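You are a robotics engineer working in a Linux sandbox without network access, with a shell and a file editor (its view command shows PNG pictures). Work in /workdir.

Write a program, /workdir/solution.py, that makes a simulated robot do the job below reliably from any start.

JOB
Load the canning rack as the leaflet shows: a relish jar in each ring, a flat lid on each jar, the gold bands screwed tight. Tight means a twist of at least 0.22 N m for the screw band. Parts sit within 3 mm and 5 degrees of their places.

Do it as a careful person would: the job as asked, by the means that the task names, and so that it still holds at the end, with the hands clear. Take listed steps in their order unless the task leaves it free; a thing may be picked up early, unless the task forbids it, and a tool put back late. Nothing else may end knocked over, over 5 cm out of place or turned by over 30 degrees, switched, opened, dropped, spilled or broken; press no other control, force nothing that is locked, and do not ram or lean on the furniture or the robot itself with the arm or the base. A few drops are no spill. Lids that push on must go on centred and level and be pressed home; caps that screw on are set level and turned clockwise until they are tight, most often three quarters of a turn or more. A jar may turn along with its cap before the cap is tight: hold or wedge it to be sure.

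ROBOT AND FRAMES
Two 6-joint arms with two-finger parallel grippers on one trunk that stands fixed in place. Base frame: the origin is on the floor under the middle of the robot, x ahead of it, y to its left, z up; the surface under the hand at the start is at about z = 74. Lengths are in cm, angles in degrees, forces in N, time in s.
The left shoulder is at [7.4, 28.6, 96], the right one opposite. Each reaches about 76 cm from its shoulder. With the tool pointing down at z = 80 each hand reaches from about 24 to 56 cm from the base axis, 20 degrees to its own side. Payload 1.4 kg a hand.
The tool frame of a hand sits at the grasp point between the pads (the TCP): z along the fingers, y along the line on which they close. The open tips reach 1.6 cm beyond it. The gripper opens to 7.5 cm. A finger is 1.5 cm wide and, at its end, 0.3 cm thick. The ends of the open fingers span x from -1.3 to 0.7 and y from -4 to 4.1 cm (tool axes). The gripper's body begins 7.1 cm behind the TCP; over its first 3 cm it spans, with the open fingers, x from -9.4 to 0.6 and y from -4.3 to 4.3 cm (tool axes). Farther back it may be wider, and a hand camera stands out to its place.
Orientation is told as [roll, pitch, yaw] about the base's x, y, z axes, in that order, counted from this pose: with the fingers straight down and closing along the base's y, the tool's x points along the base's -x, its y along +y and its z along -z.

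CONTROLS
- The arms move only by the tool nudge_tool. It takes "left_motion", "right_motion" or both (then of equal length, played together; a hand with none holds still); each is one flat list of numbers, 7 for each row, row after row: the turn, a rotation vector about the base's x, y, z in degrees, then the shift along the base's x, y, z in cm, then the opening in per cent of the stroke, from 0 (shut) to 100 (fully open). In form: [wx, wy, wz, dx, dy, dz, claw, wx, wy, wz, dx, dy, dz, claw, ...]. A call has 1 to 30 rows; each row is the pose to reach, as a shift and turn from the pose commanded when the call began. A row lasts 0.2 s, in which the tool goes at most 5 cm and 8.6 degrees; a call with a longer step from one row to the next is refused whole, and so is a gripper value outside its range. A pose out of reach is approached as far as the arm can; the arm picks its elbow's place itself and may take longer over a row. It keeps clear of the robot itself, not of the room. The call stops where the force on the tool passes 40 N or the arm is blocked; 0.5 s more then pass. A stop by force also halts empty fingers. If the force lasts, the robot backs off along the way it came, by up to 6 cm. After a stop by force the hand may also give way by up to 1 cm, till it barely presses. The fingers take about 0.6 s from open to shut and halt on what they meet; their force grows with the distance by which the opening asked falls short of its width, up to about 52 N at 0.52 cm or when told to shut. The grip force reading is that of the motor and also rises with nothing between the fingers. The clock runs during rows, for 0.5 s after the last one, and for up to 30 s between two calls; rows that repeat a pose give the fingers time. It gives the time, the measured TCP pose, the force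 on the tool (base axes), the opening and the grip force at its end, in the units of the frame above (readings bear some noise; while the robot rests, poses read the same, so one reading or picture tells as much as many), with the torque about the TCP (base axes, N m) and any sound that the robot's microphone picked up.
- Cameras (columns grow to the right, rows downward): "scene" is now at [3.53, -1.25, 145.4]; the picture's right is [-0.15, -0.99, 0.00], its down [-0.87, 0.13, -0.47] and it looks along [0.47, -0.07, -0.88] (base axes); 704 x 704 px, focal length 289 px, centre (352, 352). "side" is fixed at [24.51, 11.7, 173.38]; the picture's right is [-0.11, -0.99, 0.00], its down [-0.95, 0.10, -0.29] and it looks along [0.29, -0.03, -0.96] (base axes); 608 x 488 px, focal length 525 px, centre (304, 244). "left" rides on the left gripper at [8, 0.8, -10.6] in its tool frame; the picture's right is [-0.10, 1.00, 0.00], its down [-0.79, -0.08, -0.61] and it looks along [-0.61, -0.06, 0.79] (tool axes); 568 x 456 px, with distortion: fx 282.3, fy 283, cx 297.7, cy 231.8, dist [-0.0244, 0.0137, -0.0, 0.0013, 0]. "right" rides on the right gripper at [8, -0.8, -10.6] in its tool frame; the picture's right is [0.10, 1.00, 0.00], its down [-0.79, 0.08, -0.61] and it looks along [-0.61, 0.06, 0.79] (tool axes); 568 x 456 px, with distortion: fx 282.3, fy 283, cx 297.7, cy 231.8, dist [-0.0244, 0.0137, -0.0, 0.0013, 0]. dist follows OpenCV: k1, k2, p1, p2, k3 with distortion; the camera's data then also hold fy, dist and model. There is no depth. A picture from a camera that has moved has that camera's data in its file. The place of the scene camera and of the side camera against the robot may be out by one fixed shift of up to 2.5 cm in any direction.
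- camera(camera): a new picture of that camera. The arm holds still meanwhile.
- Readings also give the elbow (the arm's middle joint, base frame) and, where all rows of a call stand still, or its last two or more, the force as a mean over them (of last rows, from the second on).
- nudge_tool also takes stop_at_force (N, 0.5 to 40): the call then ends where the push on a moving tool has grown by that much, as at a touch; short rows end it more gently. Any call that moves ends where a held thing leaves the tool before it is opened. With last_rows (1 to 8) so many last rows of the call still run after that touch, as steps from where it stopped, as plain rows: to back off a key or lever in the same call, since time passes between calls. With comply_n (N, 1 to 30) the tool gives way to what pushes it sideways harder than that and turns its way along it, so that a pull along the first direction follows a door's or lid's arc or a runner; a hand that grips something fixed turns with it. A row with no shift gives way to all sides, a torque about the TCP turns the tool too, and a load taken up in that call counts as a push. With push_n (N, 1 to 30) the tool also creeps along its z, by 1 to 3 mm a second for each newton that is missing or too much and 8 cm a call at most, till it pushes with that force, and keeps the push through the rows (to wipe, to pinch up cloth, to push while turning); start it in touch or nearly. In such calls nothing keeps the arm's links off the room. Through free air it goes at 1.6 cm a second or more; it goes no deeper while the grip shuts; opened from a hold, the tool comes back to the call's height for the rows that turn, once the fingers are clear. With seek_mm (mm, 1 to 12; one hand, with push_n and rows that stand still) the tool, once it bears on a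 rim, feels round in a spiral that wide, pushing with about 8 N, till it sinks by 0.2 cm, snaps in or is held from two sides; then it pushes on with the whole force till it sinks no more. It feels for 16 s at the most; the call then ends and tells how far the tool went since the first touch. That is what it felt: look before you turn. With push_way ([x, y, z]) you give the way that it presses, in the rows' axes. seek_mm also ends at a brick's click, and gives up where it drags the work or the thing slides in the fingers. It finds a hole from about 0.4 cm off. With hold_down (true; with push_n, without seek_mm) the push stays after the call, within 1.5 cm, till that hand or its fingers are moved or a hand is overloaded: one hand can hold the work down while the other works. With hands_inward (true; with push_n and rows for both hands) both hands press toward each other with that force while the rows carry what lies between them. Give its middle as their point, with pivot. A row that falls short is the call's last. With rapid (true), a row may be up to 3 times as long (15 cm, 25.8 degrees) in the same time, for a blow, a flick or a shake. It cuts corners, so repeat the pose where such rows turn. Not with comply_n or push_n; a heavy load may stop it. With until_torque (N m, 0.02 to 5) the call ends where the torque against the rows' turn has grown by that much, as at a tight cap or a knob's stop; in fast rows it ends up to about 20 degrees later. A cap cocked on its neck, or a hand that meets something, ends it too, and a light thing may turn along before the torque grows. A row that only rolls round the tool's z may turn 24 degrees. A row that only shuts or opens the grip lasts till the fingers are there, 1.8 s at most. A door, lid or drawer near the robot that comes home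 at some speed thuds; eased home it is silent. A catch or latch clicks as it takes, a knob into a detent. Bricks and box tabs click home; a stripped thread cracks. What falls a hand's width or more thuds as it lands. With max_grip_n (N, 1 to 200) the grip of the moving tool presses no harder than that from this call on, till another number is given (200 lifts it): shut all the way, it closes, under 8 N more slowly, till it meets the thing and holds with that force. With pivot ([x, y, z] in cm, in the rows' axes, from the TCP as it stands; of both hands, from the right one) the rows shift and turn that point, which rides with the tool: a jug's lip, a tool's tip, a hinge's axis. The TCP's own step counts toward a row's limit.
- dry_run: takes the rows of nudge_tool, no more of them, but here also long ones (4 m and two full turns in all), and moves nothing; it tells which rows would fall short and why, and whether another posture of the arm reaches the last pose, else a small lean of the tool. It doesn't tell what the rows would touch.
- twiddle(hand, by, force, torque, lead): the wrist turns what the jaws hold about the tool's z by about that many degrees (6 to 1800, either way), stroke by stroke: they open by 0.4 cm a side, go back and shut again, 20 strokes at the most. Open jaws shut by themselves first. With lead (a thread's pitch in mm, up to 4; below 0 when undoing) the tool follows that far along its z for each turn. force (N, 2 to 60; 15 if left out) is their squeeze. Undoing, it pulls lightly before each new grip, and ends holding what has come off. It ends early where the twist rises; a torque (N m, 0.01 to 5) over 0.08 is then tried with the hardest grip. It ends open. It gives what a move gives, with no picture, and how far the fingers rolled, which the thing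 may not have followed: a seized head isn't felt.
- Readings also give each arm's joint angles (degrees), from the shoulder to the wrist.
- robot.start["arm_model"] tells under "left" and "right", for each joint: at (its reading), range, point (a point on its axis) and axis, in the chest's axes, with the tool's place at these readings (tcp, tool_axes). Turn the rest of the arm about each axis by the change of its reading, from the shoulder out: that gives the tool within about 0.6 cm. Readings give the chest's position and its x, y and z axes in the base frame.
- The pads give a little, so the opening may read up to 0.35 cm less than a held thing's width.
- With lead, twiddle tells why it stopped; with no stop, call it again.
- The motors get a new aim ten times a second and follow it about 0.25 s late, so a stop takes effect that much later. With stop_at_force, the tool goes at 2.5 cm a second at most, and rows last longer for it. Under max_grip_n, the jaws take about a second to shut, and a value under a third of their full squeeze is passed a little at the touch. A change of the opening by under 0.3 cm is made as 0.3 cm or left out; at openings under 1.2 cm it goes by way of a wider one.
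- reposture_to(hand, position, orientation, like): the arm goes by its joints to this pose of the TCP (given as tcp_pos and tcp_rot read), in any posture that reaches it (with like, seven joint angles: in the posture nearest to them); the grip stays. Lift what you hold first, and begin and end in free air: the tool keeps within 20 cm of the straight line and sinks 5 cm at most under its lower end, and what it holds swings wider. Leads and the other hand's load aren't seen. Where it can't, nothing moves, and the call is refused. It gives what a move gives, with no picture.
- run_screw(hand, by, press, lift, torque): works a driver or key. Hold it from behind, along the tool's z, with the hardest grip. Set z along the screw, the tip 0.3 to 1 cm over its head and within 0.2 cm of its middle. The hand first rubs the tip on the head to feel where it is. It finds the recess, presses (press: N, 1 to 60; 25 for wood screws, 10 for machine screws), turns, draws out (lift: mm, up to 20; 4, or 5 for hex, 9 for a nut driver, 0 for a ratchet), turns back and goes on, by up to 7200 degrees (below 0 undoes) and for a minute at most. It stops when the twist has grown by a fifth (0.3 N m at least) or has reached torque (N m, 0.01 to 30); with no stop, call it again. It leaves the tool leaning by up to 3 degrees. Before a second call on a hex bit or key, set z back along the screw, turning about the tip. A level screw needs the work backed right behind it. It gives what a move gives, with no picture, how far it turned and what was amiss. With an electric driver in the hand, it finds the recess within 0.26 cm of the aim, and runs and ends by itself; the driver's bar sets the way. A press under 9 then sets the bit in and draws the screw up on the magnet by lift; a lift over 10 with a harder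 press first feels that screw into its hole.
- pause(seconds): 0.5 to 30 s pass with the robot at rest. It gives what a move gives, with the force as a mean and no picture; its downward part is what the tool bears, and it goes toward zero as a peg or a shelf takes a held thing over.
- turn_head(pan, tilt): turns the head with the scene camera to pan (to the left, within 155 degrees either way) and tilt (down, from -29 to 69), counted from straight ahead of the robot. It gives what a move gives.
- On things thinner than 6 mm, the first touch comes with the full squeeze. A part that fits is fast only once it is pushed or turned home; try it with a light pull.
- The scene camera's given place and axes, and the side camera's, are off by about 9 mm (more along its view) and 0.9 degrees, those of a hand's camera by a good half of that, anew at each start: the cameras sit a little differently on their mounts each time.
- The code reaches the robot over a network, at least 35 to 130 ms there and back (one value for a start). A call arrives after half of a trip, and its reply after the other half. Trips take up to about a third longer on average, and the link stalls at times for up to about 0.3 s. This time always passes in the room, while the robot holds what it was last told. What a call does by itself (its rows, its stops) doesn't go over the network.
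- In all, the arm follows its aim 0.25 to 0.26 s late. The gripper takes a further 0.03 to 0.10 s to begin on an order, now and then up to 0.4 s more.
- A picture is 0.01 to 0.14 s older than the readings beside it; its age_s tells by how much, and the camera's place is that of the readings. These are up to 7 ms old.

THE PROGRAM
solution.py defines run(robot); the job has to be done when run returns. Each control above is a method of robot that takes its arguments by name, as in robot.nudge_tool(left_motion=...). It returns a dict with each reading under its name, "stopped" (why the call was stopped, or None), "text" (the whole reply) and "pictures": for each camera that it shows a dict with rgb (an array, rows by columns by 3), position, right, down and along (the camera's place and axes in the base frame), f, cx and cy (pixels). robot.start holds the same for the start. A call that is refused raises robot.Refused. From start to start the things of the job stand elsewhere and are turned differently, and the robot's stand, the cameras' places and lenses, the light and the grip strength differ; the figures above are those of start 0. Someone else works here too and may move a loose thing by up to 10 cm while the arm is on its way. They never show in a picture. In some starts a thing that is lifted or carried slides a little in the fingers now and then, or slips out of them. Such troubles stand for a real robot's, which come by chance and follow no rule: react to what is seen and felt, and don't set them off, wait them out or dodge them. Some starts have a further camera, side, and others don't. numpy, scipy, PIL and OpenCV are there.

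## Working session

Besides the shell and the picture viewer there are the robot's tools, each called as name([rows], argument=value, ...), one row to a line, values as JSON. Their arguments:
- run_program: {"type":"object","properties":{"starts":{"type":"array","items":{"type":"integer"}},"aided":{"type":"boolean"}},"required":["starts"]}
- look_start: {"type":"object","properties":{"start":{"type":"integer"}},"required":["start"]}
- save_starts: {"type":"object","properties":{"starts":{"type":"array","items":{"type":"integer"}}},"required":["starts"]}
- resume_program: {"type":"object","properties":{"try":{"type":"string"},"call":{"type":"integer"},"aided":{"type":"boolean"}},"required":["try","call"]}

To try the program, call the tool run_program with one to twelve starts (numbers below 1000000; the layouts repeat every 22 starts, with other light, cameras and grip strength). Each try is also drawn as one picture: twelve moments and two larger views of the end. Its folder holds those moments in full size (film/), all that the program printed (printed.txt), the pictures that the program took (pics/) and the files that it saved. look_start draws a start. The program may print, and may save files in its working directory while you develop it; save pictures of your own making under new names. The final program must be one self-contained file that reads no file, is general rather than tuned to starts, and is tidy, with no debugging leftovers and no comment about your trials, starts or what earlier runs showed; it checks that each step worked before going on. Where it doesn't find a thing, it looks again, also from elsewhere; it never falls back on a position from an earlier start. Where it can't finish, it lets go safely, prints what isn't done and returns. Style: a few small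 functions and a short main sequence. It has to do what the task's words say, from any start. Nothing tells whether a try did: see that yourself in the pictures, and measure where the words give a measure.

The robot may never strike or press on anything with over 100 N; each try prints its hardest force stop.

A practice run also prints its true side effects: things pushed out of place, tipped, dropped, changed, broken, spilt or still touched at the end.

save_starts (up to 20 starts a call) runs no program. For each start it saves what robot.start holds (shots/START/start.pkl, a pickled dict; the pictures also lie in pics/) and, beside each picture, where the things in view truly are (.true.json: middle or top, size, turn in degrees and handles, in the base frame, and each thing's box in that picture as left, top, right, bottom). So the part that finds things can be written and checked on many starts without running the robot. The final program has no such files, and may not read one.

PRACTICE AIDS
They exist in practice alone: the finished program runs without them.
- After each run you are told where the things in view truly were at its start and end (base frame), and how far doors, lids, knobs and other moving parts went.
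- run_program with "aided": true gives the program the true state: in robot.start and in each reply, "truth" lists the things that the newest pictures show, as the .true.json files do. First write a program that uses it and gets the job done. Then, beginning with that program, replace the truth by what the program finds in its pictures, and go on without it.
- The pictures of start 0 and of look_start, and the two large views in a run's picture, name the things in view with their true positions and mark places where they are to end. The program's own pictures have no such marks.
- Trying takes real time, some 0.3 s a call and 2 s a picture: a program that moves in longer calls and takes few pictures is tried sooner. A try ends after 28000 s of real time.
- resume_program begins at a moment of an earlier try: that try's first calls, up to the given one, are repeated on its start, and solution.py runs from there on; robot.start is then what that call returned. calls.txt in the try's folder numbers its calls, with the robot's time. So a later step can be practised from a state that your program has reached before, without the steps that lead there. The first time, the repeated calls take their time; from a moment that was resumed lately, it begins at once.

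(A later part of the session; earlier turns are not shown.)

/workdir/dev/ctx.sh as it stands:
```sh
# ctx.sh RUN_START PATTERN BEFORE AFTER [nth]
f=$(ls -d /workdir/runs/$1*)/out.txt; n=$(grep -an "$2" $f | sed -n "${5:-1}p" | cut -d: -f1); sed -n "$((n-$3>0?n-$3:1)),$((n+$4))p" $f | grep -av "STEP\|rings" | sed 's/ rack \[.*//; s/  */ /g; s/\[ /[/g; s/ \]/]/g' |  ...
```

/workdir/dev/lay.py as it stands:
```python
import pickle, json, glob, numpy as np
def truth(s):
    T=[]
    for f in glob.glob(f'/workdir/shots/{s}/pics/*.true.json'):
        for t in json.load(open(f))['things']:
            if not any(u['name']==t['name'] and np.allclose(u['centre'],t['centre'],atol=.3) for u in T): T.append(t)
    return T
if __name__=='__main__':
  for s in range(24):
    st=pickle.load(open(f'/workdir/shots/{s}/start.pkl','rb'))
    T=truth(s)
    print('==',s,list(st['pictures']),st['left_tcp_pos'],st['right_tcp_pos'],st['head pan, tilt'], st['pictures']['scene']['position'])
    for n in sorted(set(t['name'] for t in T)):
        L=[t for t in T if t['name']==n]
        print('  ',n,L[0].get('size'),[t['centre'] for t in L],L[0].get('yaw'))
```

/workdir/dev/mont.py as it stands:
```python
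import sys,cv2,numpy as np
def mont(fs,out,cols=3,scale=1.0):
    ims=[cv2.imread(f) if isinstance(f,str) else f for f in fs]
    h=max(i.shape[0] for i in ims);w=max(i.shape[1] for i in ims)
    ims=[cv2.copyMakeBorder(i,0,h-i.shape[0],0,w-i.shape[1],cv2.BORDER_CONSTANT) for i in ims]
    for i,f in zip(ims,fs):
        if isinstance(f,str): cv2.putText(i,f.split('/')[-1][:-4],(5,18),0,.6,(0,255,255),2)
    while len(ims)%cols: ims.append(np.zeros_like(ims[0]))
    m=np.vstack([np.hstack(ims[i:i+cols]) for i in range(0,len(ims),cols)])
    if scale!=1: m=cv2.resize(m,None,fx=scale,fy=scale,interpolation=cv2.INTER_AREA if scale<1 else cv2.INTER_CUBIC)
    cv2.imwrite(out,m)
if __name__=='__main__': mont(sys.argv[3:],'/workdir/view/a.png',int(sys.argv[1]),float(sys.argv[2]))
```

```bash
cd /workdir; cat src/f_plan.py
```

```text
# ---------------------------------------------------------------- choosing grips

Grip = collections.namedtuple("Grip", "pad height claw force width")
Plan = collections.namedtuple("Plan", "cost arm grip pitch heading")
BODY = Grip((-0.2, 0, 0.7), 4.7, 100, 200, 5.82)
NECK = Grip((-0.2, 0, 1.3), 7.15, 96, 200, 5.3)
PINCH = Grip((-0.2, 0, 2.0), 7.15, 96, 200, 5.1)
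LID = Grip((0.25, 0, 1.25), 0.15, 84, 16, 5.05)
RIM = Grip((0.1, 0, 1.0), 0.1, 100, 5, 5.25)
BAND = Grip((0.2, 0, 1.1), 0.8, 94, 36, 5.7)
HOLD = Grip((-0.38, 0, 1.58), 4.55, 94, 200, 5.82)
TURN = Grip((-0.38, 0, 1.75), 1.1, 92, 200, 5.7)
HANDLE = Grip((-0.6, 0, -0.2), 4.3, 45, 200, 0.3)
GRIPS = {"jar": (BODY, NECK, PINCH), "lid": (LID,), "band": (BAND,)}
SEAT = {"jar": 0, "lid": 7.65, "band": 6.7}
PITCHES = np.array([0, 4, 8, 14, 20, 25, 30, 35, 40, 45, 49, 53, 58, 63, 68, 72, 75])
SWINGS = np.arange(-100, 101, 10)
FACING_PITCHES = ((63, 50), (61, 53), (65, 48))
STAND_OFF = 4.5


def hand_at(foot, grip, axes):
    return foot + UP * grip.height - axes @ grip.pad


def hidden(camera, foot):
    """Whether the robot's ledge hides a part from a camera."""
    share = (LEDGE[0] - camera[..., 0]) / np.maximum(foot[0] - 2.5 - camera[..., 0], 0.1)
    return (share > 0) & (camera[..., 2] + share * (foot[2] - camera[..., 2]) < LEDGE[1])


def efforts(arm, bench, foot, grip, headings, pitch, drop=0):
    """For each heading, how awkward it is to hold a part there; infinite where the hand cannot."""
    axes = aim(headings, pitch)
    points = hand_at(foot, grip, axes)
    before = points - axes[..., 2] * STAND_OFF
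    spare = np.min([arm.reaches(stop, axes, grip.claw) for stop in (points, before, points + UP * drop)], axis=0)
    gap = np.zeros(len(points))
    if spare.max() > 0:
        gaps = [bench.clearance(stop[spare > 0], axes[spare > 0], grip.claw, foot) for stop in (points, before)]
        gap[spare > 0] = np.minimum(*gaps)
    cost = 0.012 * abs(wrap(headings - arm.bearing(foot))) + 0.05 * abs(pitch - 20) + 2 * hidden(before + axes @ arm.mount, foot)
    return np.where(gap > 0.3, cost + 5 * np.maximum(1.5 - gap, 0) + 0.7 * np.maximum(2.5 - spare, 0), np.inf)


def ways_to_hold(arms, bench, foot, grips):
    """The easiest heading for each arm, grip and pitch that can hold a part at foot; what has failed there costs more."""
    plans, foot = {}, np.maximum(foot, [LEDGE[0] + 1, -np.inf, 0])
    for arm, grip, pitch in itertools.product(arms, grips, PITCHES):
        costs = efforts(arm, bench, foot, grip, arm.bearing(foot) + SWINGS, pitch) + 4 * grips.index(grip)
        for place, plan in bench.failures:
            if plan.arm is arm and span(place, foot) < 2:
                costs += 3 * (abs(plan.pitch - pitch) < 6) + 3 * (abs(wrap(arm.bearing(foot) + SWINGS - plan.heading)) < 25)
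        if np.isfinite(costs.min()):
            plans[arm, grip, pitch] = Plan(costs.min(), arm, grip, pitch, arm.bearing(foot) + SWINGS[np.argmin(costs)])
    return plans


def ways_to_stand_up(arms, bench, foot, heading, tilt):
    """For each arm, height on the jar and pitch against it, how to hold a fallen jar round its body."""
    plans = {}
    for arm, height, pitch in itertools.product(arms, (3.3, 4, 4.7), (49, 53)):
        grip = BODY._replace(pad=[-0.2, 0, 1.15] - aim(0, pitch)[2] * height, height=0)
        cost, = efforts(arm, bench, foot, grip, np.array([heading]), pitch - tilt)
        if np.isfinite(cost):
            plans[arm, height, pitch] = Plan(cost, arm, grip, pitch - tilt, heading)
    return plans


def stroke(arm, bench, foot, pitch):
    """The headings, clockwise, of the longest stroke by which this arm can turn about the top of a jar."""
    headings = arm.bearing(foot) + np.arange(90, -91, -5)
    axes = aim(headings, pitch)
    easy = np.isfinite(efforts(arm, bench, foot, BAND, headings, pitch))
    easy &= arm.reaches(hand_at(foot, BAND, axes), axes) > 1.8
    runs = [[heading for heading, _ in run] for good, run in
            itertools.groupby(zip(headings, easy), lambda pair: pair[1]) if good]
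    return max(runs, key=len, default=[])


def hover(kind, pitch):
    """How high a part is held over its place for the camera to see both."""
    return 5 if kind == "jar" else np.interp(pitch, [0, 20, 35], [11, 7, 5])


def ways_to_seat(arms, bench, kind, ring):
    """For each arm and pitch, how to bring a part to a ring; lids and bands come at the start of a stroke."""
    foot, grip, plans = bench.ring(ring) + UP * SEAT[kind], GRIPS[kind][0], {}
    for arm, pitch in itertools.product(arms, PITCHES[PITCHES <= 45]):
        headings = arm.bearing(foot) + SWINGS if kind == "jar" else np.array(stroke(arm, bench, foot, pitch))
        if len(headings) > 6:
            costs = efforts(arm, bench, foot, grip, headings, pitch, hover(kind, pitch))
            costs += 0 if kind == "jar" else 500 / (headings - headings[-1] + 1)
            if np.isfinite(costs.min()):
                plans[arm, grip, pitch] = Plan(costs.min(), arm, grip, pitch, headings[np.argmin(costs)])
    return plans


def cheapest(plans):
    return min(plans, key=lambda plan: plan.cost, default=Plan(np.inf, *[None] * 4))


def easiest_pair(picks, seats):
    """The cost, pick and seating of the easiest way that keeps one grip for both."""
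    pairs = [(picks[key].cost + seats[key].cost, picks[key], seats[key]) for key in picks if key in seats]
    return min(pairs, key=lambda pair: pair[0], default=(np.inf, cheapest(picks.values()), None))


def next_move(arms, bench, kind, seats):
    """A loose part, how to pick it up and the ring it is for, hardest ring first."""
    picks = [ways_to_hold(arms, bench, foot, GRIPS[kind]) for foot in bench.loose[kind]]
    for ring in sorted(seats, key=lambda ring: -cheapest(seats[ring].values()).cost):
        pairs = [easiest_pair(plans, seats[ring]) for plans in picks]
        index = np.argmin([pair[0] for pair in pairs])
        if pairs[index][2]:
            return index, pairs[index][1], ring
    index = np.argmin([cheapest(plans.values()).cost for plans in picks])
    if not picks[index]:
        raise Trouble(f"no hand can get at a {kind}")
    return index, cheapest(picks[index].values()), ring


def plan_for(arm, bench, kind, foot, ring):
    """How this arm picks a part up and seats it; no seating if the part has to be brought nearer first."""
    picks = ways_to_hold([arm], bench, foot, GRIPS[kind])
    if not picks:
        raise Trouble(f"the {arm.name} hand cannot get at the {kind}")
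    return easiest_pair(picks, ways_to_seat([arm], bench, kind, ring))[1:]


def free_spot(bench, kind, pick):
    """A clear place on the table, within easy reach, where the hand can set down what it holds, and its heading."""
    spots, posts, ways = CELLS[::2, ::2][bench.firm[::2, ::2] > 6], bench.posts(), []
    spots = spots[(span(spots[:, None], posts[:, :3]) - posts[:, 2]).min(1) > SIZE[kind][0] + 1.5]
    aways = abs(span(spots, pick.arm.shoulder) - 52) + 0.3 * span(spots, pick.arm.goal[0])
    for spot, away in zip(spots[np.argsort(aways)[:150]], np.sort(aways)):
        headings = pick.arm.bearing(spot) + SWINGS[5:-5]
        costs = efforts(pick.arm, bench, spot, pick.grip, headings, pick.pitch)
        ways.append((costs.min() + 0.3 * away, spot, headings[np.argmin(costs)]))
    cost, spot, heading = min(ways, key=lambda way: way[0], default=(np.inf, None, None))
    if np.isinf(cost):
        raise Trouble(f"no free place for the {kind}")
    return spot, heading


def way_to_tighten(arms, bench, ring):
    """How one hand can hold a jar while the other, facing it, turns the band: a plan for each."""
    foot, ways = bench.ring(ring), []
    for (holder, turner), (low, high) in itertools.product((arms, arms[::-1]), FACING_PITCHES):
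        headings = -90 * holder.side + np.arange(-72, 73, 6)
        costs = efforts(holder, bench, foot, HOLD, headings, low) + np.max(
            [efforts(turner, bench, foot + UP * SEAT["band"], TURN, headings + 180 + turn, high) for turn in (6, -6)], 0)
        best = np.argmin(costs)
        ways.append((Plan(costs[best], holder, HOLD, low, headings[best]), Plan(0, turner, TURN, high, headings[best] + 180)))
    return min(ways, key=lambda way: way[0].cost)


def place_to_tighten(arms, bench, ring):
    """The nearest other pose of the rack around which both hands get at this ring with ease."""
    spots = CELLS[::2, ::2][(bench.firm[::2, ::2] > 11) | (span(CELLS[::2, ::2], bench.centre) < 1.5)]
    spots = [spot + UP * (PLATE - TABLE) for spot in spots if all(span(spot, part) > 16.5 for part in bench.about())]
    moves = [move for move in itertools.product(spots, range(-165, 181, 15)) if move[1] or span(move[0], bench.centre) > 3]
    for spot, turn in sorted(moves, key=lambda move: span(move[0], bench.centre) + 0.1 * abs(move[1])):
        near, far = sorted(span(bench.moved(spot, bench.yaw + turn).ring(ring), arm.shoulder) for arm in arms)
        around = (bench.moved(spot + miss, bench.yaw + turn) for miss in circle(4) * 1.3)
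        if near + far < 116 and far < 67.5 and all(way_to_tighten(arms, moved, ring)[0].cost < 10.5 for moved in around):
            return spot, bench.yaw + turn
    raise Trouble("no place where both hands reach the jar")


def route_to(bench, centre, yaw):
    """The bench at each step of sliding the rack to a pose, round what stands about."""
    turn = wrap(yaw - bench.yaw)
    shares = np.linspace(0, 1, int(max(span(centre, bench.centre) / 2, abs(turn) / 8)) + 2)
    points = bench.centre + np.outer(shares, centre - bench.centre) * [1, 1, 0]
    for part in bench.about() * 8:
        points[1:-1] += (points[1:-1] - part) * [1, 1, 0] * np.maximum(17 / span(points[1:-1], part) - 1, 0)[:, None]
    return [bench.moved(point, bench.yaw + share * turn) for point, share in zip(points, shares)]


def way_to_slide(arms, route):
    """The grip on a handle that takes the rack farthest along a route: its plan, the handle and the stretch done."""
    ways = []
    for arm, end, facing, pitch in itertools.product(arms, (0, 180), (90, 270), (0, 10, 20, 33)):
        costs = [efforts(arm, stop, stop.handle(end), HANDLE, np.array([stop.yaw + end + facing]), pitch)[0] for stop in route]
        steps = np.argmax(np.r_[np.isinf(costs), True])
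        if steps > 1:
            plan = Plan(max(costs[:steps]) - 10 * steps, arm, HANDLE, pitch, route[0].yaw + end + facing)
            ways.append((plan, end, route[:steps]))
    if not ways:
        raise Trouble("no hand can slide the rack")
    return min(ways, key=lambda way: way[0].cost)
```

```bash
cd /workdir; cat src/d_arm.py src/e_bench.py
```

```text
# ---------------------------------------------------------------- the arms

class Trouble(Exception):
    """A step did not go as planned."""


def chain(corners, gap):
    """Points at most gap apart along a polyline."""
    corners = np.array(corners, float)
    return np.vstack([np.linspace(a, b, int(np.linalg.norm(b - a) / gap) + 1, endpoint=False)
                      for a, b in zip(corners, corners[1:])] + [corners[-1:]])


@functools.lru_cache
def hand_balls(claw):
    """Balls (x, y, z, radius) in the tool's frame that outline the hand."""
    x, z = chain([(0.7, -6.6), (0.65, 1.5), (-0.4, 1.5), (-1.5, 0), (-3, -2), (-4.3, -3.3), (-8.6, -5), (-8.6, -6.6)], 1).T
    inner = np.full_like(x, claw * 0.0375)
    fingers = [np.c_[x, side * y, z, 0 * x] for side in (1, -1) for y in (inner, inner + np.interp(z, [-6, 1.5], [2, 0.3]))]
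    body = chain([(x, y, -7.8, 0.7) for x, y in ((-0.1, 3.6), (-8.7, 3.6), (-8.7, -3.6), (-0.1, -3.6), (-0.1, 3.6))], 1.5)
    wrist = chain([(-4.4, 0, -10.5, 3), (-4.4, 0, -16.6, 4), (-4.4, 0, -24, 4)], 3)
    return np.vstack([*fingers, body, wrist, chain([(-1.5, 0, -12.2, 0.9), (7, 0, -11.8, 0.9)], 1.5), [(8.8, 0, -11.7, 1.9)]])


class Arm:
    """One arm, addressed in true poses: its readings are corrected by a model fitted to its camera's views."""

    def __init__(self, robot, name):
        self.robot, self.name, self.side = robot, name, SIDE[name]
        self.shoulder = np.array([6.0, 30 * self.side, 96])
        self.error, self.mount = np.zeros(17), np.array(MOUNT[name][0])
        self.claw, self.load, self.sightings = 100, None, []
        self.take(robot.start)
        self.begin()

    def begin(self):
        """Starts afresh from where the hand is."""
        self.sent, self.aimed, self.goal = self.read, self.read, self.pose
        self.trim, self.drag, self.press = np.zeros(6), np.zeros(6), 0

    def take(self, reply):
        axes = Rotation.from_euler("xyz", reply[self.name + "_tcp_rot"], degrees=True).as_matrix() @ DOWN
        self.read = np.array(reply[self.name + "_tcp_pos"]), axes
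        self.width = reply[self.name + "_grip_width"]
        self.twist = reply[self.name + "_moment"][2]
        self.reply = reply

    @property
    def pose(self):
        return self.to_true(*self.read)

    def bearing(self, point):
        return np.degrees(np.arctan2(point[..., 1] - self.shoulder[1], point[..., 0] - self.shoulder[0]))

    def to_true(self, point, axes):
        joints, _ = inverse(self.side, point, axes)
        (plain,), (plain_axes,) = forward(self.side, joints)
        (true,), (true_axes,) = forward(self.side, joints, self.error)
        return true + point - plain, true_axes @ plain_axes.T @ axes

    def to_read(self, point, axes):
        read, read_axes = point, axes
        for _ in range(4):
            true, true_axes = self.to_true(read, read_axes)
            read, read_axes = read + point - true, axes @ true_axes.T @ read_axes
        return read, read_axes

    def levers(self, joints):
        """How many metres the tool rises for each radian of each joint."""
        points, _ = forward(self.side, joints + np.vstack([np.zeros(6), np.eye(6) * 0.01]))
        return (points[1:, 2] - points[0, 2]) / 100 / np.radians(0.01)

    def give(self):
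        """How many cm the hand yields to one newton from below."""
        return 100 * (self.levers(inverse(self.side, *self.read)[0]) ** 2 / STIFFNESS).sum()

    def lead(self, point, axes):
        """The pose to command so that the soft, rubbing joints get to this read pose and press down as asked."""
        joints, before = inverse(self.side, point, axes)[0], inverse(self.side, *self.aimed)[0]
        self.aimed, self.drag = (point, axes), np.clip(self.drag + (joints - before) / 0.08, -1, 1)
        bend = FRICTION * self.drag - np.degrees(self.press * self.levers(joints) / STIFFNESS)
        (plain, bent), (plain_axes, bent_axes) = forward(self.side, [joints, joints + bend])
        return point + bent - plain, bent_axes @ plain_axes.T @ axes

    def look(self):
        view = View(self.robot.camera(camera=self.name)["pictures"][self.name])
        axes = view.axes @ rot(MOUNT[self.name][1]).T
        view.read = view.point - axes @ MOUNT[self.name][0], axes
        return self.locate(view)

    def locate(self, view):
        view.tool = point, axes = self.to_true(*view.read)
        view.point = point + axes @ self.mount
        view.axes = axes @ rot(self.error[14:]) @ rot(MOUNT[self.name][1])
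        return view

    def find_mount(self, views):
        """Places the camera on the hand from where the open fingertips appear."""
        view = self.locate(views[0])
        rays = view.rays(finger_apexes(np.max([v.rgb[..., 0] for v in views], axis=0))) @ view.tool[1]
        rays /= np.linalg.norm(rays[:, ::2], axis=1, keepdims=True)
        self.mount = APEX * [1, 0, 1] - rays.mean(0) * 2 * APEX[1] / (rays[1, 1] - rays[0, 1])

    def send(self, poses, **options):
        """Plays read poses as rows."""
        for first in range(0, len(poses), 30):
            point, axes = self.sent
            rows = [[*rotvec(a @ axes.T), *(p - point), self.claw] for p, a in poses[first:first + 30]]
            self.take(self.robot.nudge_tool(**{self.name + "_motion": np.ravel(rows).tolist()}, **options))
            self.sent = poses[first + len(rows) - 1]
            short = "out of reach" in self.reply["text"] and np.linalg.norm(self.read[0] - self.sent[0]) > 2.5
            if self.reply["stopped"] or short:
                self.begin()
                raise Trouble(f"the {self.name} arm stopped: {self.reply['stopped'] or 'out of reach'}")

    def follow(self, path, speed=10, rest=1, press=0):
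        """An eased move through true poses at about speed cm/s."""
        self.goal, self.press = path[-1], press - (JAR_WEIGHT if self.load and self.load[0] == "jar" else 0)
        path = [self.aimed] + [(p + self.trim[:3], rot(self.trim[3:]) @ a) for p, a in itertools.starmap(self.to_read, path)]
        points, turns = np.array([p for p, _ in path]), Rotation.from_matrix([a for _, a in path])
        times = [np.linalg.norm(np.diff(points, axis=0), axis=1) / speed, (turns[1:] * turns[:-1].inv()).magnitude() / 0.68,
                 abs(np.diff(inverse(self.side, points, turns.as_matrix())[0][:, :4], axis=0)).max(1) / 50]
        times = np.r_[0, np.cumsum(np.max(times, axis=0) + 1e-4)]
        steps = np.minimum(np.arange(1, 400) / 3, 1)
        count = np.searchsorted([np.minimum(steps[:n], steps[:n][::-1]).sum() for n in range(400)], times[-1] / 0.2)
        shares = np.cumsum(np.minimum(steps[:count], steps[:count][::-1]))
        moments = np.r_[shares / shares[-1], [1] * rest] * times[-1]
        rows = np.array([np.interp(moments, times, column) for column in points.T]).T
        turns = Slerp(times, turns)(moments).as_matrix()
        outward = (rows - self.shoulder) / np.linalg.norm(rows - self.shoulder, axis=1, keepdims=True)
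        rows += outward * np.minimum(inverse(self.side, rows, turns)[1] - 0.25, 0)[:, None]
        self.send([self.lead(*pose) for pose in zip(rows, turns)])

    def move(self, point, axes=None, **options):
        self.follow([(point, self.goal[1] if axes is None else axes)], **options)

    def rise(self, height, **options):
        self.move(self.goal[0] + UP * height, **options)

    def relax(self):
        """Stops pushing toward a goal that the hand has not reached."""
        self.aimed, self.trim = self.sent, np.zeros(6)
        self.move(*self.pose)

    def hop(self):
        """Goes up in one step, which also frees a hand that has come too near the robot's ledge."""
        self.send([(self.sent[0] + UP * 4, self.sent[1])] * 3)
        self.aimed, self.goal = self.sent, self.pose

    def jaws(self, claw, force=200):
        self.claw = claw
        self.send([self.sent] * (2 if claw else 5), max_grip_n=force)

    def settle(self, within=0.12, most=2.5):
        """Takes out what friction and load leave between the goal and the readings."""
        target, target_axes = self.to_read(*self.goal)
        for _ in range(3):
            miss = np.r_[target - self.read[0], rotvec(target_axes @ self.read[1].T)]
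            if np.linalg.norm(miss[:3] * [1, 1, 0.6]) < within and np.linalg.norm(miss[3:]) < 10 * within:
                break
            step = 0.7 * miss
            self.trim += step
            if np.linalg.norm(self.trim[:3]) > most:
                raise Trouble(f"something holds the {self.name} hand back")
            self.send([self.lead(self.aimed[0] + step[:3], rot(step[3:]) @ self.aimed[1])] * 2)

    def reaches(self, points, axes, claw=100):
        """How many cm the arm has to spare at these poses, also from the robot's body and the other, parked, hand."""
        joints, _ = inverse(self.side, points, axes)
        plain, plain_axes = forward(self.side, joints)
        true, true_axes = forward(self.side, joints, self.error)
        points, axes, balls = points + plain - true, plain_axes @ true_axes.transpose(0, 2, 1) @ axes, hand_balls(claw)
        joints, slack = inverse(self.side, points, axes)
        centres = points[:, None] + balls[:, :3] @ axes.transpose(0, 2, 1)
        body = np.minimum((centres[..., ::2] - LEDGE).max(2), span(centres, self.shoulder) - 8.5) - balls[:, 3]
        other = span(points - 10 * axes[..., 2], PARK * [1, -self.side, 1]) - 17
        return np.min([slack - 0.3, (LIMITS - abs(joints[:, 2:])).min(1) / 4, 2 * body.min(1), other], axis=0)


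def calibrate(arms, centre):
    """Fits the errors of the arms to their sightings of the rack; returns its centre, its turn and each misfit."""
    def misfits(values):
        rows = []
        for arm, error in zip(arms, values[3:].reshape(-1, 17) * ERROR_SCALE):
            reads, read_axes, places, frames = map(np.array, zip(*arm.sightings))
            points, axes = forward(arm.side, inverse(arm.side, reads, read_axes)[0], error)
            racks = axes @ rot(error[14:]) @ rot(MOUNT[arm.name][1]) @ frames.transpose(0, 2, 1)
            middles = points + axes @ arm.mount - np.einsum("nij,nj->ni", racks, places)
            turns = rotvec(spin(-values[2]) @ racks)
            rows.append(np.c_[(middles - [*values[:2], PLATE]) / 0.08, turns / 0.2])
        return np.vstack(rows)

    _, axes, _, frame = arms[0].sightings[0]
    start = np.r_[centre[:2], heading_of(axes @ rot(MOUNT[arms[0].name][1]) @ frame.T), np.zeros(17 * len(arms))]
    values = least_squares(lambda v: np.r_[misfits(v).ravel(), v[3:]], start, loss="soft_l1", f_scale=2).x
    for arm, error in zip(arms, values[3:].reshape(-1, 17) * ERROR_SCALE):
        arm.error = error
        arm.goal = arm.to_true(*arm.aimed)
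    return np.array([*values[:2], PLATE]), values[2], np.linalg.norm(misfits(values), axis=1)


# ---------------------------------------------------------------- what stands where

def depth_in_hull(points):
    """For each cell of the table, how far it lies inside the hull of the points; below zero outside."""
    hull = np.zeros(CELLS.shape[:2], np.uint8)
    cv2.fillConvexPoly(hull, cv2.convexHull(np.round(points - CELLS[0, 0])[:, 1::-1].astype(np.int32)), 1)
    return distance_transform_edt(hull) - distance_transform_edt(hull == 0)


class Bench:
    """The rack, how far each ring has got (0 empty to 4 tight), the loose parts and the room for the hands."""

    def __init__(self, view, centre, yaw=0.0):
        self.centre, self.yaw, self.home = centre, yaw, (centre, yaw)
        self.held, self.focus, self.slides = [0, 0, 0, 0], None, 0
        self.loose = {kind: [] for kind in KINDS}
        self.pegs, self.ghosts, self.failures, self.seen = [], [], [], list(centre + circle(12) * 9)
        self.wood, self.paper, self.standing = read_table(view, centre)
        self.map_room()

    def ring(self, index):
        return self.centre + spin(self.yaw + 90 * index) @ RING

    def handle(self, end):
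        return self.centre + spin(self.yaw + end) @ [11.25, 0, 0]

    def moved(self, centre, yaw):
        other = copy.copy(self)
        other.centre, other.yaw = centre, yaw
        return other

    def about(self):
        return sum(self.loose.values(), self.pegs)

    def wanted(self, kind):
        return sum(stage <= KINDS.index(kind) for stage in self.held)

    def sight(self, view):
        """Takes the rack's pose from a hand's picture, if that shows enough of the plate."""
        seen = sight_rack(view, self.centre, self.yaw)
        if seen:
            frame = view.axes @ seen[1].T
            self.centre, self.yaw = view.point - frame @ seen[0], heading_of(frame)
        return seen

    def map_room(self):
        """For each cell, how much table seems to lie round it, how much surely does, and the room above it."""
        seen, wood, robot = self.seen + self.about(), list(CELLS[self.wood]), [(x, y, 0) for x in (0, 32) for y in (42, -42)]
        self.table = np.minimum(depth_in_hull(seen + wood), distance_transform_edt(~self.paper) - 20 * self.paper)
        self.firm = np.minimum(self.table, depth_in_hull(seen) + 8)
        self.room = np.minimum(np.maximum(depth_in_hull(wood + robot) - 1.2, 5.3 + depth_in_hull(seen + robot)),
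                               distance_transform_edt(~self.standing))

    def posts(self, skip=None):
        """Upright cylinders (x, y, radius, top) around all that stands about, but for the part at skip."""
        parts = [(*foot[:2], SIZE[kind][0], foot[2] + SIZE[kind][1]) for kind in KINDS for foot in self.loose[kind]]
        parts += [(*self.ring(i)[:2], 2.95, PLATE + 7.7 + 0.15 * stage) for i, stage in enumerate(self.held) if stage]
        parts = [part for part in parts if skip is None or np.hypot(*(skip[:2] - part[:2])) > 2]
        handles = [self.handle(end) + spin(self.yaw) @ (0, y, 0) for end in (0, 180) for y in (-1.8, -0.6, 0.6, 1.8)]
        return np.array(parts + [(*self.centre[:2], 11, PLATE + 0.2)]
                        + [(*self.ring(i)[:2], 3.5, PLATE + 2.9) for i in range(4)]
                        + [(*point[:2], 0.7, PLATE + 4.5) for point in handles]
                        + [(*peg[:2], *size) for peg in self.pegs + self.loose["lid"] if peg[2] > PEG - 1
                           for size in ((5, TABLE + 1.3), (1.5, PEG))])

    def gaps(self, points, axes, balls, skip=None):
        """For each pose and ball: its distance beside and above each post, and its distance to the room's bounds."""
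        centres = points[:, None] + balls[:, :3] @ np.swapaxes(axes, -1, -2)
        x, y, radius, top = self.posts(skip).T
        beside = np.hypot(centres[..., :1] - x, centres[..., 1:2] - y) - radius
        room = map_coordinates(self.room, np.moveaxis(centres - CELLS[0, 0], -1, 0)[:2], order=1)
        return beside, centres[..., 2:] - top, np.minimum(room, np.where(balls[:, 3], centres[..., 2] - TABLE, 9))

    def clearance(self, points, axes, claw, skip=None):
        """How far the hand stays from everything at each pose."""
        balls = hand_balls(claw)
        beside, above, room = self.gaps(points, axes, balls, skip)
        gap = np.where((beside > 0) & (above > 0), np.hypot(beside, above), np.maximum(beside, above)).min(-1)
        return (np.minimum(gap, room) - balls[:, 3]).min(1)

    def nearest_free(self, arm, point, axes):
        """The place nearest to point, on its level, that the hand can take with these axes."""
        points = grid(point, 36, 1.5)
        points = points[arm.reaches(points, np.broadcast_to(axes, (len(points), 3, 3))) > 1.5]
        for place in points[np.argsort(np.linalg.norm(points - point, axis=1))]:
            if self.clearance(place[None], axes, 100)[0] > 2.2:
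                return place
        raise Trouble("no room for the hand")


def travel(arm, bench, point, axes, **options):
    """Takes the hand to a pose: up, across no higher than needed to clear everything, and down."""
    start, start_axes = arm.goal
    headings = [arm.bearing(p) + wrap(heading_of(a @ DOWN) - arm.bearing(p)) for p, a in (arm.goal, (point, axes))]
    shares = np.linspace(0, 1, int(max(np.linalg.norm(point - start) / 1.5, abs(headings[1] - headings[0]) / 8)) + 2)
    leans = Rotation.from_matrix([spin(-headings[0]) @ start_axes, spin(-headings[1]) @ axes])
    turns = spin(np.interp(shares, [0, 1], headings)) @ Slerp([0, 1], leans)(shares).as_matrix()
    points = start + np.outer(shares, point - start)
    balls = hand_balls(arm.claw or 80)
    if arm.load:
        kind, foot, plan = arm.load
        balls = np.vstack([balls, np.c_[foot + circle(12) * SIZE[kind][0] @ aim(0, plan.pitch), np.zeros(12)]])
    beside, above, _ = bench.gaps(points, turns, balls)
    ledge = (points[:, None] + balls[:, :3] @ turns.transpose(0, 2, 1))[..., ::2] - LEDGE
    beside, above = np.dstack([beside, ledge[..., 0]]), np.dstack([above, ledge[..., 1]])
    margins = balls[:, 3:] + (1.5 if arm.load and arm.load[0] == "jar" else 2.5)
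    lifts = np.where(beside < margins, margins + 0.7 - above, 0).max((1, 2))
    apart = np.maximum(abs(np.subtract.outer(*[np.arange(len(shares))] * 2)) - 1, 0)
    points[:, 2] = np.maximum(points[:, 2], np.where(lifts > 0, points[:, 2] + lifts - 1.5 * apart, 0).max(1))
    arm.trim = np.zeros(6)
    arm.follow([*zip(points, turns), (point, axes)], **{"speed": 10 if arm.load else 18, **options})
```

```bash
cd /workdir; cat dev/dbg.py; cat dev/t83.py; cat dev/data.py; cat dev/x4.py
```

```text
import pickle, traceback, sys, time
np.set_printoptions(precision=2,suppress=True,linewidth=200)
_f=open('out.txt','w');LOG=[];TRUTH=[];CLOCK=[0,0];KNOWN={};STATE={}
NAMES={'jar':'relish jar','lid':'flat lid','band':'screw band','rack':'canning rack'}
def log(*a): _print(f'{CLOCK[1]}',*a,file=_f,flush=True)
_print=print
class Spy:
    def __init__(s,robot): s.r=robot;s.start=robot.start;s.Refused=robot.Refused
    def __getattr__(s,n):
        def call(**k):
            r=getattr(s.r,n)(**k);CLOCK[1]+=1
            if 'time_s' in r: CLOCK[0]=r['time_s']
            if 'truth' in r and r['truth']: TRUTH[:]=r['truth']
            extra=[l for l in r['text'].split('\n') if l and not l.startswith(('left_','right_','time_s','chest','head','stops so far')) and 'joints allow' not in l and not('leant on' in l and STATE.update(leant=STATE.get('leant',0)+1)or STATE.get('leant',0)>4 and 'leant on' in l)]
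            if n=='nudge_tool' and (r['stopped'] or extra): log('   !!',r['stopped'],*extra)
            return r
        return call
def keep(view,tag,**kw):
    d={k:v for k,v in view.__dict__.items() if k not in('marks','rgb','logs','edges')};d['rgb']=cv2.imencode('.png',view.rgb.astype(np.uint8))[1].tobytes()
    view.index=len(LOG);LOG.append(dict(tag=tag,view=d,truth=list(TRUTH),call=CLOCK[1],fits=[],**kw))
def dump():
    if sys.exc_info()[0]: traceback.print_exc(file=_f)
    pickle.dump(LOG,open('log.pkl','wb'));pickle.dump(STATE.get('lags'),open('lags.pkl','wb'))
def true_of(kind,p,T=None):
    T=[t for t in (TRUTH if T is None else T) if t['name']==NAMES[kind]]
    if not T: return None
    t=dict(min(T,key=lambda t:np.linalg.norm(np.array(t['centre'])-UP*SIZE[kind][1]/2-p)));t['foot']=np.array(t['centre'])-UP*({'jar':3.9,'lid':.15,'band':.7,'rack':1.8}[kind]);return t
def ps(p): return f'{p.arm.name[0]}{"N" if p.grip is NECK else ""} p{p.pitch} h{p.heading:.0f} c{p.cost:.1f}' if p else None
def stack(ring):
    b=STATE['bench'];r=true_of('rack',UP);o=''
    if not r: return 'no rack'
    y=b.yaw+wrap(r['yaw']-b.yaw,90);c=r['foot']+spin(y+90*ring)@RING;base=c
    for k in KINDS:
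        t=true_of(k,c+UP*SEAT[k])
        if t and span(t['foot'],c)<4: o+=f" {k} {t['foot']-base*[1,1,0]-UP*(PLATE+SEAT[k])} y{t['yaw']:.0f} t{t['tilt']}";base=t['foot'] if k=='jar' else base
    return o+f" rack {r['foot'][:2]} {r['yaw']:.0f}"
def hook(name,before=None,after=None,cls=None):
    f=getattr(cls,name) if cls else globals()[name]
    def g(*a,**k):
        if before: before(*a,**k)
        r=f(*a,**k)
        if after: after(r,*a,**k)
        return r
    setattr(cls,name,g) if cls else globals().__setitem__(name,g)
def caller2(): return [f.name for f in traceback.extract_stack() if f.name not in('g','caller2','_fit','<genexpr>','refit')][-1]
def caller():
    return '/'.join([f.name for f in traceback.extract_stack() if f.name not in('g','caller','<lambda>','look','look_down','run','<listcomp>','<module>','load_next')][-1:])
hook('look',after=lambda v,a:keep(v,caller(),arm=a.name,load=a.load and a.load[:2],rack=STATE.get('bench') and (STATE['bench'].centre,STATE['bench'].yaw,list(STATE['bench'].held))),cls=Arm)
hook('look',after=lambda v,a:keep(v,'scene'),cls=Head)
def _fit(r,view,kind,guess,radius,doubt=.3):
    if hasattr(view,'index'): LOG[view.index]['fits'].append((kind,guess,radius,doubt,*r))
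    if (doubt!=.03 or radius!=.8):
        t=true_of(kind.replace('body','jar').replace('closed','jar'),r[0]);caller2()!='find_load' and log(f'   fit#{view.index} {kind} moved {r[0]-guess} s{r[1]:.2f}',(f"err {r[0]-t['foot']} t{t['tilt']}" if t else ''))
hook('fit',after=_fit)
def _sight(r,b,v):
    t=true_of('rack',UP);'bench' in STATE and log(f'   sight#{v.index}',bool(r),(f"err {b.centre-t['foot']} {wrap(b.yaw-t['yaw'],180):.1f}" if t else ''))
hook('sight',after=_sight,cls=Bench)
def _note(r,v,b,c):
    o='';STATE['notes']=STATE.get('notes',0)+1
    if STATE['notes']>MAX_NOTES: raise SystemError('too many looks')
    for k in KINDS:
        for f in r[k]:
            t=true_of(k,f);o+=f' {k[0]}({f[0]:.0f},{f[1]:.0f})'+(f"{span(f,t['foot']):.1f}" if t else '?')
    log(f' note#{v.index}',o,[len(b.loose[k]) for k in KINDS])
hook('note_parts',after=_note)
hook('calibrate',after=lambda r,arms,c:log('cal',r[0],round(r[1]),r[2],*[a.mount for a in arms]))
def _prep(b,h,arms):
    STATE.update(bench=b,head=h,arms=arms);t=true_of('rack',UP);log('bench',b.centre,round(b.yaw),'head',h.error,t and (t['foot'],t['yaw']))
hook('prepare',after=_prep)
hook('next_move',after=lambda r,arms,b,k,s:log('NEXT',k,b.loose[k][r[0]],ps(r[1]),'ring',r[2]))
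hook('plan_for',after=lambda r,*a:log(' plan',ps(r[0]),'->',ps(r[1])))
hook('shut',after=lambda r,a,g:log(f'   shut w{a.width} trim{a.trim[:3]}'))
hook('bring_over',after=lambda r,a,b,ring,ax:(STATE.update(ring=ring),log('   over: held',a.load[1],'target-ring',r-b.ring(ring))))
hook('lower',after=lambda r,a,f,g:a.load[0]=='jar' and log('   low',stack(STATE['ring'])))
for n in('seat_jar','seat_lid','seat_band'): hook(n,after=lambda r,a,b,ring,p:log(' SEATED',stack(ring)))
hook('swing',after=lambda r,a,f,g,p,s,e,**k:s>e and (log(f'   step {s-e:.0f} w{rotvec(a.pose[1]@a.goal[1].T)[2]:.1f} tw{a.twist}') if g is TURN else log(f'   swing {s-e:.0f} miss {a.pose[0]-a.goal[0]} tw{a.twist}',stack(STATE['ring']))))
hook('tighten',before=lambda b,ring,h,t:(STATE.update(ring=ring),log('TIGHTEN',ring,ps(h),ps(t))),after=lambda r,b,ring,h,t:log(' TIGHT',stack(ring)))
hook('face_band',after=lambda r,b,p,f:log('   faced',r-f))
hook('face_jar',after=lambda r,b,p,f:log('   faced',r-f))
hook('twist_band',after=lambda r,p,f:log('   stroke',r if r is None else round(r,2),p.arm.width,stack(STATE['ring'])))
hook('feel_round',after=lambda x,a,r,p:log(f'   felt lag{lag(a):.2f} r{r} p{p:.1f}',stack(STATE['ring'])))
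hook('uncovered',after=lambda r,v,m:log('   relish',np.nanmean(v.sample(v.marks,grid(m,1.7,.2))[:,0]).round(2)))
hook('way_to_slide',after=lambda r,arms,route:log('SLIDE',ps(r[0]),r[1],route[0].centre,round(route[0].yaw),'->',r[2][-1].centre,round(r[2][-1].yaw)))
hook('start_band',after=lambda r,a,f:log(f'   started lag{lag(a):.2f}',stack(STATE['ring'])))
hook('line_up',before=lambda a,f,g:log(f'   line_up lag{lag(a):.2f}'),after=lambda r,a,f,g:log('   lined',stack(STATE['ring'])))
def _rg(top): return int(np.argmin([span(top,STATE['bench'].ring(i)) for i in range(4)]))
hook('shift_jar',before=lambda arms,b,t,s:log('CENTRE',_rg(t),s,stack(_rg(t))),after=lambda r,arms,b,t,s:log('  centred',stack(_rg(t))))
hook('view_rack',after=lambda v,a,b:log('  rings',b.held,*[np.array([likeness(v,k,grid(b.ring(i)+UP*SEAT[k],.8,.2)).max() for k in KINDS]) for i in range(4)]))
hook('read_ring',after=lambda r,a,b,ring:log('READ',ring,r,stack(ring)))
hook('recover',after=lambda r,h,a,b:log('RECOVERED',b.held))
hook('free_spot',after=lambda r,*a:log(' SETDOWN',*r))
hook('fit_fallen',after=lambda r,v,n:log('FALLEN',n,r))
def _jars(): return [(t['centre'],t['tilt'],t['yaw']) for t in TRUTH if t['name']=='relish jar']
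hook('stand_up',before=lambda *a:log('STANDUP',_jars()),after=lambda r,*a:log(' STOOD',_jars()))
hook('take_up',after=lambda r,*a:log(' take_up',ps(r)))
def _follow(r,a,path,**k):
    m=a.pose[0]-a.goal[0];STATE.setdefault('lags',[]).append((a.name,a.load and a.load[0],a.goal[0],m,a.trim.copy(),k,a.reply[a.name+'_wrist_force']))
    if np.linalg.norm(m)>1.5: log('   lag',m,a.load and a.load[0],k)
hook('follow',after=_follow,cls=Arm)
def _back(*a):
    if not sys.exc_info()[0]: return log('SAID',*a)
    log('TROUBLE',sys.exc_info()[1],'@',[f.name for f in traceback.extract_tb(sys.exc_info()[2]) if f.name!='g'][1:]);STATE['n']=STATE.get('n',0)+1
    if STATE['n']>MAX_TROUBLE: raise SystemError('too much trouble') from None
print=_back
MAX_TROUBLE=7;MAX_NOTES=50;SAVED={}
def _save(*a):
    h,arms,b=STATE['head'],STATE['arms'],STATE['bench']
    SAVED[CLOCK[1]]=pickle.dumps((h.error,[{k:v for k,v in a.__dict__.items() if k not in('robot','reply','sightings','load')} for a in arms],dict(b.__dict__,failures=[])));pickle.dump(SAVED,open('states.pkl','wb'));log('STEP',b.held)
hook('load_next',before=_save);hook('centre_jars',before=_save);hook('tighten_next',before=_save)
_run=run
def run(robot):
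    t0=time.time()
    try:
        robot=Spy(robot);_run(robot)
    except SystemError as e: log('GAVEUP',e)
    except Exception: traceback.print_exc(file=_f)
    finally:
        try:
            if 'head' in STATE:
                STATE['head'].look()
                for i in range(4): log('END',i,STATE['bench'].held[i],stack(i))
        finally: log('real',round(time.time()-t0));dump()
from data import *
globals().update(src())
R=[]
for d in sorted(glob.glob('/workdir/runs/04[0-6]_start*/log.pkl'))+sorted(glob.glob('/workdir/runs/03[79]_start*/log.pkl')):
    run=d.split('/')[-2]
    if int(run[2])%2!=int(sys.argv[1]): continue
    for i,l in enumerate(views(run,View)):
        if l['tag'] not in('find_again','survey'): continue
        v=l['view']
        for t in l['truth']:
            c=np.array(t['centre'])
            if t['name']!='flat lid' or c[2]>78 or t['tilt']>5 or not v.shows(c): continue
            lk=[];sh=[]
            for z in(PEG,TABLE):
                p=v.point+(c-v.point)*(z-v.point[2])/(c[2]-v.point[2]);g=grid(p,2.4,.3);s=likeness(v,'lid',g);lk.append(s.max())
                if lk[0]<.35: break
                sh.append(fit(v,'lid',g[np.argmax(s)],.8,.03)[1])
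            if max(lk)>.55: R.append((c[2]>75,*lk,*sh,np.linalg.norm(c-v.point),run,i,c))
pickle.dump(R,open(f'/tmp/lv{sys.argv[1]}.pkl','wb'))
import sys,pickle,glob,cv2,numpy as np
sys.path.insert(0,'/workdir/dev')
from mont import mont
from lay import truth
np.set_printoptions(precision=2,suppress=True,linewidth=200)
def src(*names):
    g={}
    exec('\n'.join(open(f).read() for f in sorted(glob.glob('/workdir/src/*.py')) if not names or f.split('/')[-1][0] in names),g)
    return g
def views(run,View):
    out=[]
    for l in pickle.load(open(f'/workdir/runs/{run}/log.pkl','rb')):
        if 'view' in l:
            v=View.__new__(View);v.__dict__.update(l['view'])
            if not isinstance(v.rgb,np.ndarray): v.rgb=cv2.imdecode(np.frombuffer(v.rgb,np.uint8),1)
            v.rgb=v.rgb.astype(np.float32);l=dict(l,view=v);out.append(l)
    return out

def _stop(r,arms,b,*a):
    keep(arms[0].look(),'x');park(arms[0],b);STATE['head'].look();log(_jars());raise SystemError('done')
hook('stand_up',after=_stop)
hook('grasp',after=lambda r,p,f:p.arm.look())
hook('set_down',before=lambda a,b:(a.look(),log(_jars())))
hook('let_go',before=lambda a,c:(a.look(),log(_jars())))
hook('next_move',before=lambda *a:_stop(0,a[0],a[1]))
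```

```bash
cd /workdir; sh dev/ctx.sh 046_start95 "does not go over" 32 0 | cut -c1-190 | head -150
```

```text
251 felt lag0.10 r0.54 p4.1 jar [0.12 -0.22 0.] y72 t0 lid [0.1 0. -0.] y3 t0 band [0.4 0.2 1.2] y169 t0
251 line_up lag0.10
254 fit#65 band moved [0.02 0.1 -0.1] s0.73 err [2.11 -0.98 -0.] t0
254 fit#65 body moved [-0.03 -0.08 -0.06] s0.56 err [2.19 -0.94 -0.01] t0
256 fit#66 band moved [0.02 0.1 -0.09] s0.76 err [2.11 -1.04 -0.01] t0
256 fit#66 body moved [0.01 0.03 -0.08] s0.58 err [2.21 -0.91 -0.03] t0
256 lined jar [0.12 -0.22 0.] y72 t0 lid [0.1 0. -0.] y4 t0 band [0.2 0.2 1.9] y170 t0
258 felt lag0.01 r0.06 p4.1 jar [0.12 -0.22 0.] y72 t0 lid [0. 0. -0.] y4 t0 band [0.4 0.1 1.2] y170 t0
259 felt lag0.00 r0.18 p4.1 jar [0.12 -0.22 0.] y72 t0 lid [0. 0. -0.] y4 t0 band [0.4 0.1 1.2] y170 t0
260 felt lag0.01 r0.3 p4.1 jar [0.12 -0.22 0.] y72 t0 lid [0. 0. -0.] y4 t0 band [0.4 0.1 1.3] y170 t0
261 felt lag0.01 r0.42 p4.1 jar [0.12 -0.22 0.] y72 t0 lid [0. -0.1 -0.] y3 t0 band [0.3 0.1 1.2] y169 t0
262 felt lag-0.01 r0.54 p4.1 jar [0.12 -0.22 0.] y72 t0 lid [0. -0.1 -0.] y4 t0 band [0.4 0. 1.2] y169 t0
262 line_up lag-0.01
265 fit#67 band moved [0.01 0.03 -0.01] s0.74 err [2.13 -0.85 0.04] t1
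265 fit#67 body moved [0.01 0.14 0.01] s0.55 err [2.21 -0.77 -0.03] t0
267 fit#68 band moved [0.01 0.02 0.01] s0.74 err [2.13 -0.81 -0.02] t1
267 fit#68 body moved [0. 0.02 -0.06] s0.56 err [2.21 -0.75 -0.1] t0
267 lined jar [0.12 -0.22 0.] y72 t0 lid [0. -0.1 -0.] y4 t0 band [0.2 0. 1.8] y169 t1
269 felt lag0.09 r0.06 p4.2 jar [0.12 -0.22 0.] y72 t0 lid [0. -0.1 -0.] y4 t0 band [0.3 0.1 1.2] y169 t0
270 felt lag0.07 r0.18 p4.2 jar [0.12 -0.22 0.] y72 t0 lid [0. -0.1 -0.] y4 t0 band [0.3 0.1 1.2] y169 t0
271 felt lag0.06 r0.3 p4.2 jar [0.12 -0.22 0.] y72 t0 lid [0. 0. -0.] y4 t0 band [0.3 0.1 1.2] y169 t0
272 felt lag0.06 r0.42 p4.2 jar [0.12 -0.22 0.] y72 t0 lid [0. -0.1 -0.] y4 t0 band [0.3 0. 1.2] y169 t0
273 felt lag0.06 r0.54 p4.1 jar [0.12 -0.22 0.] y72 t0 lid [0. 0. -0.] y4 t0 band [0.3 0.1 1.2] y169 t0
273 line_up lag0.06
275 fit#69 band moved [-0.01 -0.05 0.03] s0.75 err [2.16 -0.92 0.05] t1
275 fit#69 body moved [0. -0.05 -0.01] s0.56 err [2.22 -0.8 -0.05] t0
275 lined jar [0.12 -0.22 0.] y72 t0 lid [0. 0. -0.] y4 t0 band [0.1 0.1 1.6] y169 t1
277 felt lag0.08 r0.06 p4.1 jar [0.12 -0.22 0.] y72 t0 lid [0. 0. -0.] y4 t0 band [0.3 0.1 1.2] y169 t0
278 felt lag0.06 r0.18 p4.2 jar [0.12 -0.22 0.] y72 t0 lid [0. 0. -0.] y4 t0 band [0.3 0.1 1.2] y169 t0
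279 felt lag0.06 r0.3 p4.2 jar [0.12 -0.22 0.] y72 t0 lid [-0.1 0. -0.] y4 t0 band [0.3 0.1 1.2] y169 t0
280 felt lag0.08 r0.42 p4.2 jar [0.12 -0.22 0.] y72 t0 lid [0. -0.1 -0.] y5 t0 band [0.3 0. 1.2] y170 t0
281 felt lag0.09 r0.54 p4.1 jar [0.12 -0.22 0.] y72 t0 lid [0. 0. -0.] y4 t0 band [0.3 0.1 1.2] y169 t0
281 TROUBLE the band does not go over the neck of its jar @ ['work', 'load_next', 'seat_band', 'start_band']
```

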